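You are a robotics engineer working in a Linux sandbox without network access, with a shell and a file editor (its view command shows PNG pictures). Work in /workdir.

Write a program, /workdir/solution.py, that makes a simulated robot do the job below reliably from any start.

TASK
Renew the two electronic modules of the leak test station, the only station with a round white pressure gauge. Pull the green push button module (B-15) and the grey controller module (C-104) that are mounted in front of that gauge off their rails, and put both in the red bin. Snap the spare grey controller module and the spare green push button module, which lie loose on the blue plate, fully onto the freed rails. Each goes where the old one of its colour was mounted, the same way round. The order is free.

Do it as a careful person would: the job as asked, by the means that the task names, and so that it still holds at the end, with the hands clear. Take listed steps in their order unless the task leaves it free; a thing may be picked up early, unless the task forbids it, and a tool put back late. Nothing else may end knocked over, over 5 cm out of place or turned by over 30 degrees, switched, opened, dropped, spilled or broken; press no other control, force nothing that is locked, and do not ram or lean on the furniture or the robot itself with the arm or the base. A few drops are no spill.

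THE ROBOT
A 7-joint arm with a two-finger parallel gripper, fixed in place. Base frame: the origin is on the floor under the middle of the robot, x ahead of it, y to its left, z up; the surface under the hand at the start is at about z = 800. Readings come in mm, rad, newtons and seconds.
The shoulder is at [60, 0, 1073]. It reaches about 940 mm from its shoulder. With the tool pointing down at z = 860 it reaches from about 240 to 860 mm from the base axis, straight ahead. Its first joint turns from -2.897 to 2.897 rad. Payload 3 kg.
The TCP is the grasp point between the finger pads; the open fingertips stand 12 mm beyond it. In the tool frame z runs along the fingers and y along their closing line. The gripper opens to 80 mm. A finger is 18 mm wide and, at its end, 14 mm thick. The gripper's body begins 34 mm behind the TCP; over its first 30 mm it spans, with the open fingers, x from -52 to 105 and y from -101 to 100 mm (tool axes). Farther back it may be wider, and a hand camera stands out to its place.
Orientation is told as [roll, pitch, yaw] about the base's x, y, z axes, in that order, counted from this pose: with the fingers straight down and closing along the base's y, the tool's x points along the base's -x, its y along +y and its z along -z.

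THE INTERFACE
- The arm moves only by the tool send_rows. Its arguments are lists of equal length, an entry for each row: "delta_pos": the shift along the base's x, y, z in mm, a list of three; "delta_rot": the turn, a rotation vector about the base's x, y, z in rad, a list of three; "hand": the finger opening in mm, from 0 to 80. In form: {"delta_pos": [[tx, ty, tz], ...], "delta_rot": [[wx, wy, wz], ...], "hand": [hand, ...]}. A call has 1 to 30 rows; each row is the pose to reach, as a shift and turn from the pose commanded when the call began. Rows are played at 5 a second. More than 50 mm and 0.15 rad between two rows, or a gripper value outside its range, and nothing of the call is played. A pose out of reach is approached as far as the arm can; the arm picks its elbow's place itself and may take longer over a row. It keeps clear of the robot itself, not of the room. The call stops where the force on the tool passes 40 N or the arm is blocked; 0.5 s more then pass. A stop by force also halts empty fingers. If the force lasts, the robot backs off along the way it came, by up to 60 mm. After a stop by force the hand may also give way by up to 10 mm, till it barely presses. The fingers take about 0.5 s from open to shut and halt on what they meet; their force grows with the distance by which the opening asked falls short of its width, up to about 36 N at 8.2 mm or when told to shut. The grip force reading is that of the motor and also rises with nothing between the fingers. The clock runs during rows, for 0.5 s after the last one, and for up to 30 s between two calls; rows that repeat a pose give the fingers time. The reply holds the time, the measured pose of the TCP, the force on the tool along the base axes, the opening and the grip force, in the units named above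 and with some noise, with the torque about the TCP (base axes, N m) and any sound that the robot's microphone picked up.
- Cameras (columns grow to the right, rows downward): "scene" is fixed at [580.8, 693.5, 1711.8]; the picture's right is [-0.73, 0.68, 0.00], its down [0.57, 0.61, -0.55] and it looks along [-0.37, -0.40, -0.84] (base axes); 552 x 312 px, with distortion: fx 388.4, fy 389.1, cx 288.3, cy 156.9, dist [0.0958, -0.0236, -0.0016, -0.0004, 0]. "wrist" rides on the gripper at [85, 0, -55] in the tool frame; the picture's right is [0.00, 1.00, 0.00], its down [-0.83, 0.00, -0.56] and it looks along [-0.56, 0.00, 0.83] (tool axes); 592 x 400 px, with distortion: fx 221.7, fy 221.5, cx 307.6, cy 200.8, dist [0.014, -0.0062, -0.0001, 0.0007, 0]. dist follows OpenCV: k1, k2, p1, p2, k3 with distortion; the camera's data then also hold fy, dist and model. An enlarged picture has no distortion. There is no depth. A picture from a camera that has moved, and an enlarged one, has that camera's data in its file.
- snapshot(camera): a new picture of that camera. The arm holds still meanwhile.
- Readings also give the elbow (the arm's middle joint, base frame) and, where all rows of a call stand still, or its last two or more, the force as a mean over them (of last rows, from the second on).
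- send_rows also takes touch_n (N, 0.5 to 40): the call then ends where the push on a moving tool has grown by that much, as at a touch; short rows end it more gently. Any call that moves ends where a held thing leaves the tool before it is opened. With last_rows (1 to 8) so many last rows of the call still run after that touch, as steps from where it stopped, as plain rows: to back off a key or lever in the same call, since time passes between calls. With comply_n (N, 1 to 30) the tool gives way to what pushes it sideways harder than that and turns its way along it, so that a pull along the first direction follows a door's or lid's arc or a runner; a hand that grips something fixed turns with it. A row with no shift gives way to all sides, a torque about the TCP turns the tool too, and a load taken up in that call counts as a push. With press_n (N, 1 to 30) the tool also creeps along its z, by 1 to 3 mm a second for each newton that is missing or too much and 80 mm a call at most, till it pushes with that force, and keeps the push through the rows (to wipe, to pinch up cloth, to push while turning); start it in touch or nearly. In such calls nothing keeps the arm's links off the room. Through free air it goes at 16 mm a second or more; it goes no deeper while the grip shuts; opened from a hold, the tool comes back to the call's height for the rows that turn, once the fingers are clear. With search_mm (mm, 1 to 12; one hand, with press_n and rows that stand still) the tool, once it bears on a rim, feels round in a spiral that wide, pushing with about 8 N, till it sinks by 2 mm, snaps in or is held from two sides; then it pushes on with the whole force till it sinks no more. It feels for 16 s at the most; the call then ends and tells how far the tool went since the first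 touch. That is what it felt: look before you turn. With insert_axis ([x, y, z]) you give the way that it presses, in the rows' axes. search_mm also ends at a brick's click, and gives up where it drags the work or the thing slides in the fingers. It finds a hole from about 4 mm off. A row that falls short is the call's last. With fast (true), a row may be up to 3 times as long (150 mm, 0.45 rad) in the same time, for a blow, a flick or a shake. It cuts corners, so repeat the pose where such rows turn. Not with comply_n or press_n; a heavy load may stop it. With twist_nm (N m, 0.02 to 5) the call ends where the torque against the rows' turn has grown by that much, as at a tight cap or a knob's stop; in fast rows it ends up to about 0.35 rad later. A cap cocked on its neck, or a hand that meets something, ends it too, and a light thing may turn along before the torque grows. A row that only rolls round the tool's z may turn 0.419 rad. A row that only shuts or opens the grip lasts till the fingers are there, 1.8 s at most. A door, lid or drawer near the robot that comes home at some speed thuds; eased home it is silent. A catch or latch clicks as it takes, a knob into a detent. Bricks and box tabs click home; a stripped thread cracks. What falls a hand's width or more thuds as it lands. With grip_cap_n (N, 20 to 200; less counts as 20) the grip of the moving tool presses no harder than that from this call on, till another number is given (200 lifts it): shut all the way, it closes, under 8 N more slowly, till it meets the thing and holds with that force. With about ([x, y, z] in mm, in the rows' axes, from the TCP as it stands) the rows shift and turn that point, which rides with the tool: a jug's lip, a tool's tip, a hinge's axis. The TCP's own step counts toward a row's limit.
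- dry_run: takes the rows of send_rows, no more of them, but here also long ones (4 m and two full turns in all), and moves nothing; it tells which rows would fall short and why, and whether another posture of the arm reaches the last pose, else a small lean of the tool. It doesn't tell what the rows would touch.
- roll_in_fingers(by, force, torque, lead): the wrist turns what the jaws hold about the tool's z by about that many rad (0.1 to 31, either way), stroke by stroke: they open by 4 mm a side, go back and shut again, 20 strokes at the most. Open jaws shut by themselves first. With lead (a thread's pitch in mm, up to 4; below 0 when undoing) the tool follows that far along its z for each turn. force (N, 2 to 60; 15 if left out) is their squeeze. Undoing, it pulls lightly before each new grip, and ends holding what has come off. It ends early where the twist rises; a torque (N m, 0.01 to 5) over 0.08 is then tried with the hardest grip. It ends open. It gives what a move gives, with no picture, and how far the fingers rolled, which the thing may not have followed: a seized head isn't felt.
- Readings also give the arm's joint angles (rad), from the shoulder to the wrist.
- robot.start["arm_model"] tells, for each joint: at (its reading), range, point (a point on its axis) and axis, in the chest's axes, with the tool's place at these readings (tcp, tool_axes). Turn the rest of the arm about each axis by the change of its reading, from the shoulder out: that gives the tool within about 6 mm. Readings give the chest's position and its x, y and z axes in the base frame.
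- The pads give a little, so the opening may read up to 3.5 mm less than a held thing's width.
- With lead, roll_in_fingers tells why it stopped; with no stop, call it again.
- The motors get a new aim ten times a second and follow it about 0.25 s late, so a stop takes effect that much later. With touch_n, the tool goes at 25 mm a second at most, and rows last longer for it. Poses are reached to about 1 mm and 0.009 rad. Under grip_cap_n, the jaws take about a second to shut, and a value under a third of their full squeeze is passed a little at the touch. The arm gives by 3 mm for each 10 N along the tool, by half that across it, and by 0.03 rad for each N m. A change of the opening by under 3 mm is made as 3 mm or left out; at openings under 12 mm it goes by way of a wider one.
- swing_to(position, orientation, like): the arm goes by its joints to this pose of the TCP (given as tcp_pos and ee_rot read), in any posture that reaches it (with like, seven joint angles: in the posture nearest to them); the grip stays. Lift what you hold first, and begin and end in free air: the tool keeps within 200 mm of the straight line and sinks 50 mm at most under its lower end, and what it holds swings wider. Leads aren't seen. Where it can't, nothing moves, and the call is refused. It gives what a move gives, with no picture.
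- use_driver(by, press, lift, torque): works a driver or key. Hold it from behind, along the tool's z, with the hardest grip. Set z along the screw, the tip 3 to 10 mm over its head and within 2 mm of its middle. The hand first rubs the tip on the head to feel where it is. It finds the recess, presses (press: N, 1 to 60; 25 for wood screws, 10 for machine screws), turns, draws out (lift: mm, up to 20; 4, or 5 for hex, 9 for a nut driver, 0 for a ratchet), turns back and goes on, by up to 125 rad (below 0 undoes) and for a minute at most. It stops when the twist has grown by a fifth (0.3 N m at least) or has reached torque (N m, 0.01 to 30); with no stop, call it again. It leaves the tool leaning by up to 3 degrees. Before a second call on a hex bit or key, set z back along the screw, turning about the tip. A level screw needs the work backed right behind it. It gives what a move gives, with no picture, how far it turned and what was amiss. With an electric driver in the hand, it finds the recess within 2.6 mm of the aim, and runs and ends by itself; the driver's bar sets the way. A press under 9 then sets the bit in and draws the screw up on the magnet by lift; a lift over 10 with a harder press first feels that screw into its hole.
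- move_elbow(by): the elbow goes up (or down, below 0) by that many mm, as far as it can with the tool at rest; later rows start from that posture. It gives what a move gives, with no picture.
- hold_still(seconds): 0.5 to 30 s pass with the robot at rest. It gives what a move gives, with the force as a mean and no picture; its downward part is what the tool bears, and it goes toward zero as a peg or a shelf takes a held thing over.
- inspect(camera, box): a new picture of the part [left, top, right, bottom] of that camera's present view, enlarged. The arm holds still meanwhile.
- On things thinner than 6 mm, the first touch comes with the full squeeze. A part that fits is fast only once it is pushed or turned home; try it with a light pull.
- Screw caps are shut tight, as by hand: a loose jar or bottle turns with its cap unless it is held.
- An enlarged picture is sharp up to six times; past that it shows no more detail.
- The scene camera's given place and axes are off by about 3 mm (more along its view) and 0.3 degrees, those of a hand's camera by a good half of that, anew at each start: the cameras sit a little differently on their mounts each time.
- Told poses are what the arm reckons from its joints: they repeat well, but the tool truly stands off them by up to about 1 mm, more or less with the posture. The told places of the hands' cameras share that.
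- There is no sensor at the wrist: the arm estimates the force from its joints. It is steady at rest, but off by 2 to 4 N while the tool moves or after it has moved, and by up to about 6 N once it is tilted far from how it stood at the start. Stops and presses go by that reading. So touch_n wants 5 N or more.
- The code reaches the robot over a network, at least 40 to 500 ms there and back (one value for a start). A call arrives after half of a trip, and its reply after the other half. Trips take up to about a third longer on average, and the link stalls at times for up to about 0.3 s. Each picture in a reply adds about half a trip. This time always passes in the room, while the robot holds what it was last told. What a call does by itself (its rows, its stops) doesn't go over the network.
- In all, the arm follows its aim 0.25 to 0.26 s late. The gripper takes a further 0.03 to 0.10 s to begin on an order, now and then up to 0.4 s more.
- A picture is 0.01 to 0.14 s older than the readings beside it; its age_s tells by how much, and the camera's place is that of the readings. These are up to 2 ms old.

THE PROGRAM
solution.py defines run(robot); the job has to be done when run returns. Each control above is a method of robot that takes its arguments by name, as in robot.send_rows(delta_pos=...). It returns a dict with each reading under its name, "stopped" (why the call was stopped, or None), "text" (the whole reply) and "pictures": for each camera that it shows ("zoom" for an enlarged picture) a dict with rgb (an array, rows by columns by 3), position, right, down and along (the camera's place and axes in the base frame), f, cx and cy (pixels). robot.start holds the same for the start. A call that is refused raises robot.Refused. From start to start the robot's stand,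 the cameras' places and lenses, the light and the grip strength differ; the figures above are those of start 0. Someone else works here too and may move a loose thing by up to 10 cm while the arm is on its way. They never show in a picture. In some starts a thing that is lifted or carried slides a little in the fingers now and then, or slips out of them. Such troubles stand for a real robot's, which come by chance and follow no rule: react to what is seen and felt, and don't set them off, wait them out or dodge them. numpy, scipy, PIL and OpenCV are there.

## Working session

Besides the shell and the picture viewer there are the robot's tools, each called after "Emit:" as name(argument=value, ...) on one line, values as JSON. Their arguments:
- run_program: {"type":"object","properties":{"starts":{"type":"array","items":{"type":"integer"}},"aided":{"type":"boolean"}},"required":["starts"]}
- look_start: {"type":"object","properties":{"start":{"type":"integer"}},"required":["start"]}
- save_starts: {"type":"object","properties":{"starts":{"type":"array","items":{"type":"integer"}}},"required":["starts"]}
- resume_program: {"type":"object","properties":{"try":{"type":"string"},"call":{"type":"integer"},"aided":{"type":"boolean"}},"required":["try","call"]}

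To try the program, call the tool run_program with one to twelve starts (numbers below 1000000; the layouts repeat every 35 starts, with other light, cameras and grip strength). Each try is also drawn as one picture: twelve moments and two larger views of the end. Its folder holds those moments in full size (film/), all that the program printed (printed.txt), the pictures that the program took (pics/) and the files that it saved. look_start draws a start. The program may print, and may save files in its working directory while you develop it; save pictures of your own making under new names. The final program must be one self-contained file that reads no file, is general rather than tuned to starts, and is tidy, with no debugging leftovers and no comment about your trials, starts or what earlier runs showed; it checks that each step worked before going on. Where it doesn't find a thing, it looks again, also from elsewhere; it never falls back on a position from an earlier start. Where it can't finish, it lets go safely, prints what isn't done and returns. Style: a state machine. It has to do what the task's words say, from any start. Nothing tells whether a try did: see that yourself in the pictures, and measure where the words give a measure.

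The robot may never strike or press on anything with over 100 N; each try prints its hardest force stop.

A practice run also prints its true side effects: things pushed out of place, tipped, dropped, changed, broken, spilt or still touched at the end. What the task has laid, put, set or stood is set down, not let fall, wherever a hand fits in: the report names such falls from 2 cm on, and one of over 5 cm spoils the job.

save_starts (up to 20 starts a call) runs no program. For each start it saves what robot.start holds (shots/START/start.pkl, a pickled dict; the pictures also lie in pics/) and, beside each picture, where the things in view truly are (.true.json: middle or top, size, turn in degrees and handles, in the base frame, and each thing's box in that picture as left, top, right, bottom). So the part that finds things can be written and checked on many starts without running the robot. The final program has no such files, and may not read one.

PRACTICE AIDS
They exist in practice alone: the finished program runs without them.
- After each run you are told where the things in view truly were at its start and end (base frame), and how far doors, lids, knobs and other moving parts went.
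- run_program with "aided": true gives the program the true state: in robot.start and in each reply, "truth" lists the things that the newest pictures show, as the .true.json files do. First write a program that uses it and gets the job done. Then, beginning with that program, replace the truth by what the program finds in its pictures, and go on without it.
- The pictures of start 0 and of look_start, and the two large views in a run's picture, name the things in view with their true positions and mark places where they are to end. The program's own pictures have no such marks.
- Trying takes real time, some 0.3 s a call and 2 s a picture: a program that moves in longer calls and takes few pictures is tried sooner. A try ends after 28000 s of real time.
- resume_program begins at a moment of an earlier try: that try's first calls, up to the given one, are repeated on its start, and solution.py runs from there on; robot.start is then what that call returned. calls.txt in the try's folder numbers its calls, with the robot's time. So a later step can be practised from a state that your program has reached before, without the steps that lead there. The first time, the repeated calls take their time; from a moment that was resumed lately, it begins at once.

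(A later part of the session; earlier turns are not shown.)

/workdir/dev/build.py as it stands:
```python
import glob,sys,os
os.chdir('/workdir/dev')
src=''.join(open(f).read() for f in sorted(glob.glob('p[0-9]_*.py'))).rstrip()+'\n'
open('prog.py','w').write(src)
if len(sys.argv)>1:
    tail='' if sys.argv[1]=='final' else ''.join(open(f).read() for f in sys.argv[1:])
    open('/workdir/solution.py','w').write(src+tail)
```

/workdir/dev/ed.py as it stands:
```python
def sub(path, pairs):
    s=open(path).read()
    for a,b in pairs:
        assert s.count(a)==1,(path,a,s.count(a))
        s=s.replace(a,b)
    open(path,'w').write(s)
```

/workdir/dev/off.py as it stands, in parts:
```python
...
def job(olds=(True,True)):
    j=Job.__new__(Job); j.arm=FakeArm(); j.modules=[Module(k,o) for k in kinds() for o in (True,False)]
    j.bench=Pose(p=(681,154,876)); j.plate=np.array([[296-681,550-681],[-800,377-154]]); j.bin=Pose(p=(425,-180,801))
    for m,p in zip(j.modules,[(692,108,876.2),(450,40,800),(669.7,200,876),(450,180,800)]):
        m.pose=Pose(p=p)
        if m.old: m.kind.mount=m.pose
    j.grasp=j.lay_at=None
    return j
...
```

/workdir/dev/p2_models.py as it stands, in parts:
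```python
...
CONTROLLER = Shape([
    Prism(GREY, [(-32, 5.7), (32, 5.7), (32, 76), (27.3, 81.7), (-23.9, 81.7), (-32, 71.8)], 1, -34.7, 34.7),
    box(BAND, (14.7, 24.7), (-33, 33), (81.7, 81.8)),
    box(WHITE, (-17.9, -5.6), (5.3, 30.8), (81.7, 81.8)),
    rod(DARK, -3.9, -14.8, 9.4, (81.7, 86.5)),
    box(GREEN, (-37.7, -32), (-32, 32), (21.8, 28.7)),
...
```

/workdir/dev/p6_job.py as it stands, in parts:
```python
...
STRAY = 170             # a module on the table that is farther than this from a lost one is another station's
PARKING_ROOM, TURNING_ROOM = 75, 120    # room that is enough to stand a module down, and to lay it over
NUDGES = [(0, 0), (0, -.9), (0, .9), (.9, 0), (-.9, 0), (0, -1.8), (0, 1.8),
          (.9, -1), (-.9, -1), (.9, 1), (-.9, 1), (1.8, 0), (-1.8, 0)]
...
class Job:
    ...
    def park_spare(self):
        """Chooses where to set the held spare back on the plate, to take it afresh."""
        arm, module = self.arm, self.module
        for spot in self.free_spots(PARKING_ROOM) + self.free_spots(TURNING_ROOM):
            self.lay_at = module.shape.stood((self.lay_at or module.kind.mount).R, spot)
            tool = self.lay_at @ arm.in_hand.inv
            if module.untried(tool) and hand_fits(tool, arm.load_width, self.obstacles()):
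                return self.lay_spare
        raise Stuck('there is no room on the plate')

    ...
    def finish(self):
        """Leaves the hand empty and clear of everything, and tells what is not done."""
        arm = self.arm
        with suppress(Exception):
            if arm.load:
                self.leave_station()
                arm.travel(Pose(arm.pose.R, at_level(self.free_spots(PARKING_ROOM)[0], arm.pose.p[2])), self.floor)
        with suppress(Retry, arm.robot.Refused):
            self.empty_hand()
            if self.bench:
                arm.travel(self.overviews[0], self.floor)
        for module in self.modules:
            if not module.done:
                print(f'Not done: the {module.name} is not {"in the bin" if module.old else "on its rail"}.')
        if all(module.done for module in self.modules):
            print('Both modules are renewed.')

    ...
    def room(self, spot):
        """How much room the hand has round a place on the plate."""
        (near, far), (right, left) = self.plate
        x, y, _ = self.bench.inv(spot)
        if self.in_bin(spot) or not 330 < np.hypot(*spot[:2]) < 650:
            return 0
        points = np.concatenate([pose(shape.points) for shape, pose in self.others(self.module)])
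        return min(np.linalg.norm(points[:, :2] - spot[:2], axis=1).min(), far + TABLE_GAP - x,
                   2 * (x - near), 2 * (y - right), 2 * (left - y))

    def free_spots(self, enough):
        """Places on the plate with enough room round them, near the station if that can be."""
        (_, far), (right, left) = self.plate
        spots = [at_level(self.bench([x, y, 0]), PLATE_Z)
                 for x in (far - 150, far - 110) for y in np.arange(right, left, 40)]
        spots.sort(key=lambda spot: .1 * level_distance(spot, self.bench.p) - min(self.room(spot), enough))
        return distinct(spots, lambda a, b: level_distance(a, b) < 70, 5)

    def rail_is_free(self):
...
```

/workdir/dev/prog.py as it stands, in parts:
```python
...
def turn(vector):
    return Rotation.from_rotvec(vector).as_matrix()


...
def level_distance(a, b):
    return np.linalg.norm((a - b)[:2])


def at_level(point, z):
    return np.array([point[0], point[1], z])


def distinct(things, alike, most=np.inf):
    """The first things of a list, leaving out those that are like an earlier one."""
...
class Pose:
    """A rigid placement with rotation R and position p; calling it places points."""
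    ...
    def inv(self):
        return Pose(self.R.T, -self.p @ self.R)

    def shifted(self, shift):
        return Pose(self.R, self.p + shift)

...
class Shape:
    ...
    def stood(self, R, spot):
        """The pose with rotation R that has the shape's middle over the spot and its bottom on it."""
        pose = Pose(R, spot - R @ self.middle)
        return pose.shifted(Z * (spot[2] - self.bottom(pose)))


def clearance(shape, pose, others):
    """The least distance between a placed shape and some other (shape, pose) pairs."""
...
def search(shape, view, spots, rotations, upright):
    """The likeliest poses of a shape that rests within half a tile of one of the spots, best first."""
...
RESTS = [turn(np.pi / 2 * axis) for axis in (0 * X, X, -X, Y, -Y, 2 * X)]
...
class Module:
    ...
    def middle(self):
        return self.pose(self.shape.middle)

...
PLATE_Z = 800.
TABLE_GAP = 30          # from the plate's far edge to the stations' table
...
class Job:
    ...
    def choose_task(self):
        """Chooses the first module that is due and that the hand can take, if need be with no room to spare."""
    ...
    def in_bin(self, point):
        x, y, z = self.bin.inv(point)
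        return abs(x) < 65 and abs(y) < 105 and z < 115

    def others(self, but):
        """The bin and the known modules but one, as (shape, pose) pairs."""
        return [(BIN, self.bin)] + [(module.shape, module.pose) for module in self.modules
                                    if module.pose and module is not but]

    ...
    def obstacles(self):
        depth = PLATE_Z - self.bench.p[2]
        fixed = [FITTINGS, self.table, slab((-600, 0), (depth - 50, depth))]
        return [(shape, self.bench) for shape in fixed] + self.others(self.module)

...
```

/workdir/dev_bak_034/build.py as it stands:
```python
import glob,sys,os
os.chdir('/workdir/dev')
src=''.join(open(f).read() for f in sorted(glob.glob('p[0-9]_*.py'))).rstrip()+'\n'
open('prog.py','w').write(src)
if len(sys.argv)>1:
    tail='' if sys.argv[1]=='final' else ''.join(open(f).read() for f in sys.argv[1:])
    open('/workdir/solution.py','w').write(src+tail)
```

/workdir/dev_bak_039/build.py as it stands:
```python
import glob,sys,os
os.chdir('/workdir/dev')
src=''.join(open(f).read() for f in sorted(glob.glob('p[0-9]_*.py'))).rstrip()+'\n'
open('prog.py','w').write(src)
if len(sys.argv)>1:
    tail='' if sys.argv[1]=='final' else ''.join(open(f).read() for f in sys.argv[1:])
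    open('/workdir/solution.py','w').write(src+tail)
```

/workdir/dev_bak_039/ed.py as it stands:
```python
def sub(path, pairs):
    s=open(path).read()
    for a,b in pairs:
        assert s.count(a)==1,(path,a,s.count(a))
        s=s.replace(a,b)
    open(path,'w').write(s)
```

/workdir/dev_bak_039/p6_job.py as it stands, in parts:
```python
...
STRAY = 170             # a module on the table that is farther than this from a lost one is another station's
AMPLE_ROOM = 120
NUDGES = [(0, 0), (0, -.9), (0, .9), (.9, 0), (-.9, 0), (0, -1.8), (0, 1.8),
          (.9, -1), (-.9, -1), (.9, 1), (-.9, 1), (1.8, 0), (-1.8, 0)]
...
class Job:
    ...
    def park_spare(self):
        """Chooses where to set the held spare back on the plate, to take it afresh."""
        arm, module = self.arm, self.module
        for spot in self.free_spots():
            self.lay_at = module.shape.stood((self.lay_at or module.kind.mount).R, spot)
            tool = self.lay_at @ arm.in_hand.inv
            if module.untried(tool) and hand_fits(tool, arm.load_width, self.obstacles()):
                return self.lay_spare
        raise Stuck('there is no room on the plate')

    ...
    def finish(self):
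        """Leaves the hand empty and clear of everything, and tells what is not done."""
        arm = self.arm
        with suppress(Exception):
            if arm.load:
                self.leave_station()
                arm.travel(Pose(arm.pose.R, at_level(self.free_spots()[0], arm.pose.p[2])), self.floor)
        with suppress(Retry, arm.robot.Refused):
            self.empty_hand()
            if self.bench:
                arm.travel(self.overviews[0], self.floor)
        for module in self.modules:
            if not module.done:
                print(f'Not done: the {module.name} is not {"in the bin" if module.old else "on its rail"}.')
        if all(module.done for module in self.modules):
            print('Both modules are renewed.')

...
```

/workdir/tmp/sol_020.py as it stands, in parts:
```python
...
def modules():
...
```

```bash
cd /workdir/dev; python3 - <<'E'
from ed import sub
sub('p6_job.py',[
("""PARKING_ROOM, TURNING_ROOM = 75, 120    # room that is enough to stand a module down, and to lay it over
""","""AMPLE_ROOM = 120
"""),
("self.free_spots(PARKING_ROOM) + self.free_spots(TURNING_ROOM)","self.free_spots()"),
("self.free_spots(PARKING_ROOM)[0]","self.free_spots()[0]"),
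("""                   2 * (x - near), 2 * (y - right), 2 * (left - y))

    def free_spots(self, enough):
        \"\"\"Places on the plate with enough room round them, near the station if that can be.\"\"\"""",
"""                   2 * (x - near), y - right, left - y, AMPLE_ROOM)

    def free_spots(self):
        \"\"\"Places on the plate with room round them, near the station if that can be.\"\"\""""),
(""".1 * level_distance(spot, self.bench.p) - min(self.room(spot), enough))""",""".2 * level_distance(spot, self.bench.p) - self.room(spot))"""),
("self.free_spots(TURNING_ROOM)","self.free_spots()"),
])
E
cat t22.py off.py; sed -n '/SLIDE cs/,$p' ../runs/042_start15/trace.txt | sed 's/  */ /g' | cut -c1-170
```

```text
from off import *
rng=np.random.default_rng(int(sys.argv[1]))
for it in range(int(sys.argv[2])):
    j=job(); k=rng.choice([1,3]); m=j.modules[k]; j.module=m; m.loose=True
    for i,o in enumerate(j.modules):
        if i<k: o.done=True; o.pose=o.kind.mount if not o.old else Pose(p=(425,-140-80*(o.shape is CONTROLLER),805))
    for o in j.modules[k+1:]: o.done=True
    while True:
        R=turn(Z*rng.normal(0,.7))@RESTS[rng.choice(6,p=[.1,.15,.15,.15,.15,.3])]
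        m.pose=m.shape.stood(R,np.array([rng.uniform(380,545),rng.uniform(-30,200),800.]))
        if clearance(m.shape,m.pose.shifted(Z*3),j.obstacles())>0 and not j.in_bin(m.middle): break
    print(m.name[:9],m.middle.round(0),R[2].round(0),R[:,0].round(1),np.round(j.free_spots())[:,:2].astype(int).tolist())
    for n in range(7):
        if not show(j) or not j.lay_at: break
        m.pose=j.lay_at
    sys.stdout.flush()
# offline planning harness: a Job in the frame of start 2 with a dummy arm
from dv import *
class FakeArm:
    load=None
    def can_reach(s,*g): return all(np.linalg.norm(p.p-[60,0,1073])<900 for p in g)
def job(olds=(True,True)):
    j=Job.__new__(Job); j.arm=FakeArm(); j.modules=[Module(k,o) for k in kinds() for o in (True,False)]
    j.bench=Pose(p=(681,154,876)); j.plate=np.array([[296-681,550-681],[-800,377-154]]); j.bin=Pose(p=(425,-180,801))
    for m,p in zip(j.modules,[(692,108,876.2),(450,40,800),(669.7,200,876),(450,180,800)]):
        m.pose=Pose(p=p)
        if m.old: m.kind.mount=m.pose
    j.grasp=j.lay_at=None
    return j
def pw(P): return '%s z%s y%s'%(P.p.round(0),P.R[:,2].round(2),P.R[:,1].round(2))
def show(j):
    t=time.time()
    try: st=j.choose_task()
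    except Stuck as e: print('  STUCK',e,'%.0fs'%(time.time()-t)); return None
    m=j.module
    if st==j.approach: print('  take',m.name,'w',j.grasp.width,'c%.2f'%j.grasp.cost,pw(j.grasping(0)),('lay up%s at %s'%(j.lay_at.R[2].round(1),j.lay_at(m.shape.middle).round(0)) if j.lay_at else ''),'%.0fs'%(time.time()-t))
    return st
 SLIDE cs 0.21984613134346348 5.456907219086066
#144 288.3 lift cs
 #145 see_load True [ 0.2 -0.7 71.7][12. -0.2 -0. ] 0s
#146 291.3 seat_spare cs
 #148 see_load True [ 0.2 -0.7 71.7][12.1 -0.2 -0. ] 0s
 #154 see_load True [ 0.2 -0.7 71.7][12.1 -0.2 -0. ] 0s
 #159 308.8 [297.1 650.6 954.4] F [-1.9 -0.2 1.4] w 63.8 {'touch_n': 12} stopped in row 13: touch b [] [-0.3 0.1 6.1]
 #161 see_load True [ 0.2 -1.1 75. ][12.6 -0.2 -0. ] 0s
 #166 317.4 [298.2 649.6 954.9] F [-3.6 -1.3 -1. ] w 63.8 {'touch_n': 12} stopped in row 14: touch b [] [-0.2 -0.4 3.4]
 #167 323.1 [297.5 650. 950.9] F [-6. -3.8 18. ] w 63.8 {'touch_n': 21} ['heard: snap'] [-0.4 -0.6 -0.6]
 #170 see_load True [ 0.2 -1.2 75. ][12.5 -0.2 -0. ] 0s
 #171 328.5 [297.5 650. 950.9] F [-3. 2.7 -3.6] w 63.8 {'touch_n': 6} [] [-0.4 -0.3 -0.6]
 #171 push_home True [-0.4 -0.3 -0.6] 0s
#173 333.5 check_seat cs
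 #175 confirm [668.8 200.1 918.6] up[ 0 0 10] x[10 0 0] q0.85 seat [ 0.4 -1.3 -0.7] 0s
#175 334.8 choose_task cs
#175 334.8 finish cs
```

```bash
cd /workdir/dev; python3 build.py; (timeout 500 python3 t22.py 1 16 > ../tmp/m1.txt &  sleep 3; timeout 500 python3 t22.py 2 16 > ../tmp/m2.txt; wait); cat ../tmp/m1.txt ../tmp/m2.txt | python3 -c "
import sys,re
cur=''
for l in sys.stdin:
    if not l.startswith('  '):
        print(cur); m=re.match(r'(\S+ \S+) (\[.*?\]) (\[.*?\]) (\[.*?\]) (.*)',l); cur='%s %s up%s %s:'%(m[1][6:],m[2],m[3],m[5].replace(' ','') if len(sys.argv)>1 else '')
    elif 'STUCK' in l: cur+=' STUCK'
    else:
        m=re.search(r'at \[ *(\S+) +(\S+)',l); cur+=' ->(%s,%s)'%(m[1],m[2]) if m else ' seat'
print(cur)"; head -1 ../tmp/m1.txt; grep -m1 'spare con' ../tmp/m1.txt; grep -m1 'spare pus' ../tmp/m1.txt
```

```text
pus [537.  42. 843.] up[0. 1. 0.] : ->(440.,-446.) ->(440.,354.) seat
con [448.  96. 843.] up[ 0.  0. -1.] : ->(440.,154.) ->(440.,154.) ->(440.,154.) seat
pus [402.  63. 836.] up[-1.  0.  0.] : ->(440.,-446.) ->(440.,354.) ->(440.,-446.) seat
pus [504.  34. 843.] up[ 0. -1.  0.] : ->(440.,34.) ->(440.,-446.) seat
pus [500.  94. 825.] up[ 0.  0. -1.] : ->(440.,-446.) ->(440.,354.) ->(440.,354.) seat
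pus [540.  89. 843.] up[0. 1. 0.] : ->(440.,-446.) ->(440.,354.) seat
pus [456. -16. 836.] up[-1.  0.  0.] : ->(440.,34.) ->(440.,354.) seat
pus [478.  30. 825.] up[ 0.  0. -1.] : ->(440.,274.) ->(440.,34.) ->(440.,-446.) seat
pus [504.   4. 836.] up[-1.  0.  0.] : ->(440.,-446.) ->(440.,-446.) ->(440.,354.) seat
con [510.  14. 835.] up[1. 0. 0.] : ->(440.,154.) ->(440.,154.) seat
con [521. 168. 843.] up[0. 0. 1.] : ->(440.,154.) seat
con [425. -28. 835.] up[-1.  0.  0.] : ->(440.,154.) ->(440.,154.) seat
con [427.  20. 843.] up[ 0.  0. -1.] : ->(440.,154.) ->(440.,154.) ->(440.,154.) seat
con [539.   5. 843.] up[ 0.  0. -1.] : ->(440.,154.) ->(440.,154.) ->(440.,154.) seat
pus [507.  19. 843.] up[0. 1. 0.] : ->(440.,354.) seat
pus [516.   8. 825.] up[0. 0. 1.] : ->(440.,34.) seat
con [395. 108. 843.] up[ 0.  0. -1.] : ->(440.,154.) ->(440.,154.) seat
pus [389.  33. 843.] up[0. 1. 0.] : ->(440.,-446.) ->(440.,354.) seat
pus [540. 127. 836.] up[1. 0. 0.] : ->(440.,274.) ->(440.,-446.) seat
con [437.  88. 835.] up[0. 1. 0.] : ->(440.,154.) ->(440.,154.) seat
con [532.  78. 835.] up[ 0. -1.  0.] : STUCK
con [397.  16. 835.] up[0. 1. 0.] : ->(440.,154.) ->(440.,154.) seat
pus [486.  64. 825.] up[ 0.  0. -1.] : ->(440.,274.) ->(440.,34.) ->(440.,-446.) seat
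con [522.  71. 835.] up[1. 0. 0.] : ->(440.,154.) ->(440.,154.) seat
pus [416.  -7. 836.] up[-1.  0.  0.] : ->(440.,-446.) ->(440.,-446.) ->(440.,354.) seat
con [455. 176. 843.] up[ 0.  0. -1.] : ->(440.,234.) ->(440.,154.) seat
pus [408.  12. 843.] up[0. 1. 0.] : ->(440.,-446.) ->(440.,354.) seat
con [517.  -7. 843.] up[0. 0. 1.] : ->(440.,154.) seat
pus [482.  87. 836.] up[1. 0. 0.] : ->(440.,-446.) ->(440.,-446.) seat
pus [494.  98. 843.] up[0. 1. 0.] : ->(440.,-446.) ->(440.,354.) seat
pus [517.  -5. 825.] up[0. 0. 1.] : ->(440.,34.) seat
pus [454.  43. 825.] up[ 0.  0. -1.] : ->(440.,274.) ->(440.,34.) ->(440.,-446.) seat
spare pus [537.  42. 843.] [0. 1. 0.] [0.8 0.5 0. ] [[440, 34], [440, 274], [440, -446], [440, 114], [440, 354]]
spare con [448.  96. 843.] [ 0.  0. -1.] [1.  0.3 0. ] [[440, 154], [440, 74], [440, 234], [440, 314], [440, -6]]
spare pus [537.  42. 843.] [0. 1. 0.] [0.8 0.5 0. ] [[440, 34], [440, 274], [440, -446], [440, 114], [440, 354]]
```

```bash
cd /workdir/dev; python3 - <<'E'
from ed import sub
sub('p6_job.py',[
("""AMPLE_ROOM = 120
""","""LEAST_ROOM, AMPLE_ROOM = 70, 120
"""),
("""        return distinct(spots, lambda a, b: level_distance(a, b) < 70, 5)
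""","""        spots = [spot for spot in spots if self.room(spot) > LEAST_ROOM]
        return distinct(spots, lambda a, b: level_distance(a, b) < 70, 5)
"""),
])
E
cat > sum22.py <<'E'
import sys,re
cur=''
for l in sys.stdin:
    if not l.startswith('  '):
        print(cur); m=re.match(r'(\S+ \S+) (\[.*?\]) (\[.*?\]) (\[.*?\]) (.*)',l); cur='%s %s:'%(m[1][6:],m[2])
    elif 'STUCK' in l: cur+=' STUCK'
    else:
        m=re.search(r'at \[ *(\S+) +(\S+)',l); cur+=' (%s,%s)'%(m[1][:-1],m[2][:-1]) if m else ' seat'
print(cur)
E
python3 build.py; (timeout 500 python3 t22.py 1 16 > ../tmp/m1.txt &  sleep 3; timeout 500 python3 t22.py 2 16 > ../tmp/m2.txt; wait); cat ../tmp/m1.txt ../tmp/m2.txt | python3 sum22.py | grep -v "^con.*154) seat";  grep -m1 'spare con' ../tmp/m1.txt; grep -m1 'spare pus' ../tmp/m1.txt; grep -B1 STUCK ../tmp/m?.txt
```

```text
pus [537.  42. 843.]: (440,-446) (440,-446) seat
pus [402.  63. 836.]: (440,-446) (440,-446) (440,-446) seat
pus [504.  34. 843.]: (440,34) (440,-446) seat
pus [500.  94. 825.]: (440,-446) (440,34) (440,-446) seat
pus [540.  89. 843.]: (440,-446) (440,-446) seat
pus [456. -16. 836.]: (440,34) (440,-446) seat
pus [478.  30. 825.]: (440,-446) (440,34) (440,-446) seat
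pus [504.   4. 836.]: (440,-446) (440,-446) (440,-446) seat
pus [507.  19. 843.]: (440,-446) seat
pus [516.   8. 825.]: (440,34) seat
pus [389.  33. 843.]: (440,-446) (440,-446) seat
pus [540. 127. 836.]: (440,-446) (440,-446) seat
con [437.  88. 835.]: (440,-446) seat
con [532.  78. 835.]: STUCK
pus [486.  64. 825.]: (440,-446) (440,34) (440,-446) seat
pus [416.  -7. 836.]: (440,-446) (440,-446) (440,-446) seat
pus [408.  12. 843.]: (440,-446) (440,-446) seat
pus [482.  87. 836.]: (440,-446) (440,-446) seat
pus [494.  98. 843.]: (440,-446) (440,-446) seat
pus [517.  -5. 825.]: (440,34) seat
pus [454.  43. 825.]: (440,-446) (440,34) (440,-446) seat
spare con [448.  96. 843.] [ 0.  0. -1.] [1.  0.3 0. ] [[440, 154], [440, 74], [440, 234], [440, -446]]
spare pus [537.  42. 843.] [0. 1. 0.] [0.8 0.5 0. ] [[440, 34], [440, -446]]
../tmp/m2.txt-spare con [532.  78. 835.] [ 0. -1.  0.] [1.  0.3 0. ] [[440, 154], [440, 74], [440, 234], [440, -446]]
../tmp/m2.txt:  STUCK the spare controller module lies where the hand cannot take it 21s
```

```bash
cd /workdir/dev; cat > t42.py <<'E'
from off import *
rng=np.random.default_rng(int(sys.argv[1])); out=[]
def old_spots(self):
    (near,far),(right,left)=self.plate
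    def room(spot):
        x,y,_=self.bench.inv(spot)
        if self.in_bin(spot) or not 330<np.hypot(*spot[:2])<650: return 0
        pts=np.concatenate([p(s.points) for s,p in self.others(self.module)])
        return min(np.linalg.norm(pts[:,:2]-spot[:2],axis=1).min(),far+TABLE_GAP-x,2*(x-near),2*(y-right),2*(left-y),120)
    spots=[at_level(self.bench([x,y,0]),PLATE_Z) for x in (far-150,far-110) for y in np.arange(right,left,40)]
    spots.sort(key=lambda s:.1*level_distance(s,self.bench.p)-room(s))
    return distinct(spots,lambda a,b:level_distance(a,b)<70,5)
def chain(j,m,pose):
    m.pose=pose; s=''
    for n in range(7):
        try: j.choose_task()
        except Stuck: return s+'STUCK'
        if not j.lay_at: return s
        m.pose=j.lay_at; y=m.middle[1]; s+='F' if y<-250 else 'L' if y>290 else 'n'
    return s+'LOOP'
for it in range(int(sys.argv[2])):
    j=job(); k=rng.choice([1,3]); m=j.modules[k]; j.module=m; m.loose=True
    for i,o in enumerate(j.modules):
        if i<k: o.done=True; o.pose=o.kind.mount if not o.old else Pose(p=(425,-140-80*(o.shape is CONTROLLER),805))
    for o in j.modules[k+1:]: o.done=True
    while True:
        R=turn(Z*rng.normal(0,.7))@RESTS[rng.choice(6,p=[.3,.12,.12,.12,.12,.22])]
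        m.pose=m.shape.stood(R,np.array([rng.uniform(380,545),rng.uniform(-30,200),800.]))
        if clearance(m.shape,m.pose.shifted(Z*3),j.obstacles())>0 and not j.in_bin(m.middle): break
    pose=m.pose; a=chain(j,m,pose); j.free_spots=lambda:old_spots(j); b=chain(j,m,pose)
    print('%s:%s/%s'%(m.name[6],a,b),end='  ',flush=True)
E
(timeout 560 python3 t42.py 2 30 > ../tmp/m1.txt &  sleep 3; timeout 550 python3 t42.py 3 30 > ../tmp/m2.txt; wait); cat ../tmp/m1.txt; echo; cat ../tmp/m2.txt
```

```text
c:nn/nn  p:/  p:FFF/LnF  c:/  c:STUCK/STUCK  c:/  p:FnF/LnF  c:nn/nn  p:nF/nF  c:nn/nn  p:/  c:n/n  p:FFF/LnF  p:n/n  p:n/n  p:FnF/LnF  
c:nn/nn  p:FF/FF  c:nn/nn  c:/  c:nnn/nnn  p:n/n  p:FF/FF  p:FF/LF  c:n/n  c:nn/nn  p:FFF/FFF  p:FF/FF  c:/  p:FnF/LnF  c:/  c:n/n  p:nF/nF  c:/  c:nn/nn  p:FF/LF  c:nn/nn  c:/  c:/  c:/  c:n/n  p:n/n  
```

```bash
cd /workdir/dev; python3 build.py final; cd ..; awk 'length>120' solution.py; python3 -m pyflakes solution.py 2>/dev/null; python3 -c "import solution"; diff final_039.py solution.py; md5sum solution.py
```

```text
221c221
<     box(GREY, (-20, 400), (-1200, -175), (0, 90))], spacing=15)             # next station
---
>     Prism(GREY, [(-175, 0), (-200, 90), (-1200, 90), (-1200, 0)], 0, -20, 400)], spacing=15)    # next station
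718c718
<         for along, down, swing in itertools.product((0, -5, 5), (0, 5, -4, 10), (0, -.12, .12)):
---
>         for along, down, swing in itertools.product((0, -5, 5), (0, 5, -4, 10), (0, -.12, .12, -.24, .24)):
917c917
< AMPLE_ROOM = 120
---
> LEAST_ROOM, AMPLE_ROOM = 70, 120
1114c1114,1118
<             return arm.see_load() and arm.in_hand.inv.near(kind.hold, 8, .14)
---
>             """Whether the spare sits as it was gripped, or the hand can make up for how it has slid."""
>             return arm.see_load() and (
>                 arm.in_hand.inv.near(kind.hold, 6, .08)
>                 or arm.in_hand.inv.near(kind.hold, 12, .3) and hand_fits(seat(0), arm.load_width, self.obstacles(), 0)
>                 and arm.can_reach(seat(CARRY), seat(0)))
1259c1263
<                    2 * (x - near), 2 * (y - right), 2 * (left - y), AMPLE_ROOM)
---
>                    2 * (x - near), y - right, left - y, AMPLE_ROOM)
1266c1270,1271
<         spots.sort(key=lambda spot: .1 * level_distance(spot, self.bench.p) - self.room(spot))
---
>         spots.sort(key=lambda spot: .2 * level_distance(spot, self.bench.p) - self.room(spot))
>         spots = [spot for spot in spots if self.room(spot) > LEAST_ROOM]
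409ebed9a822abb831b630530124d258  solution.py
```

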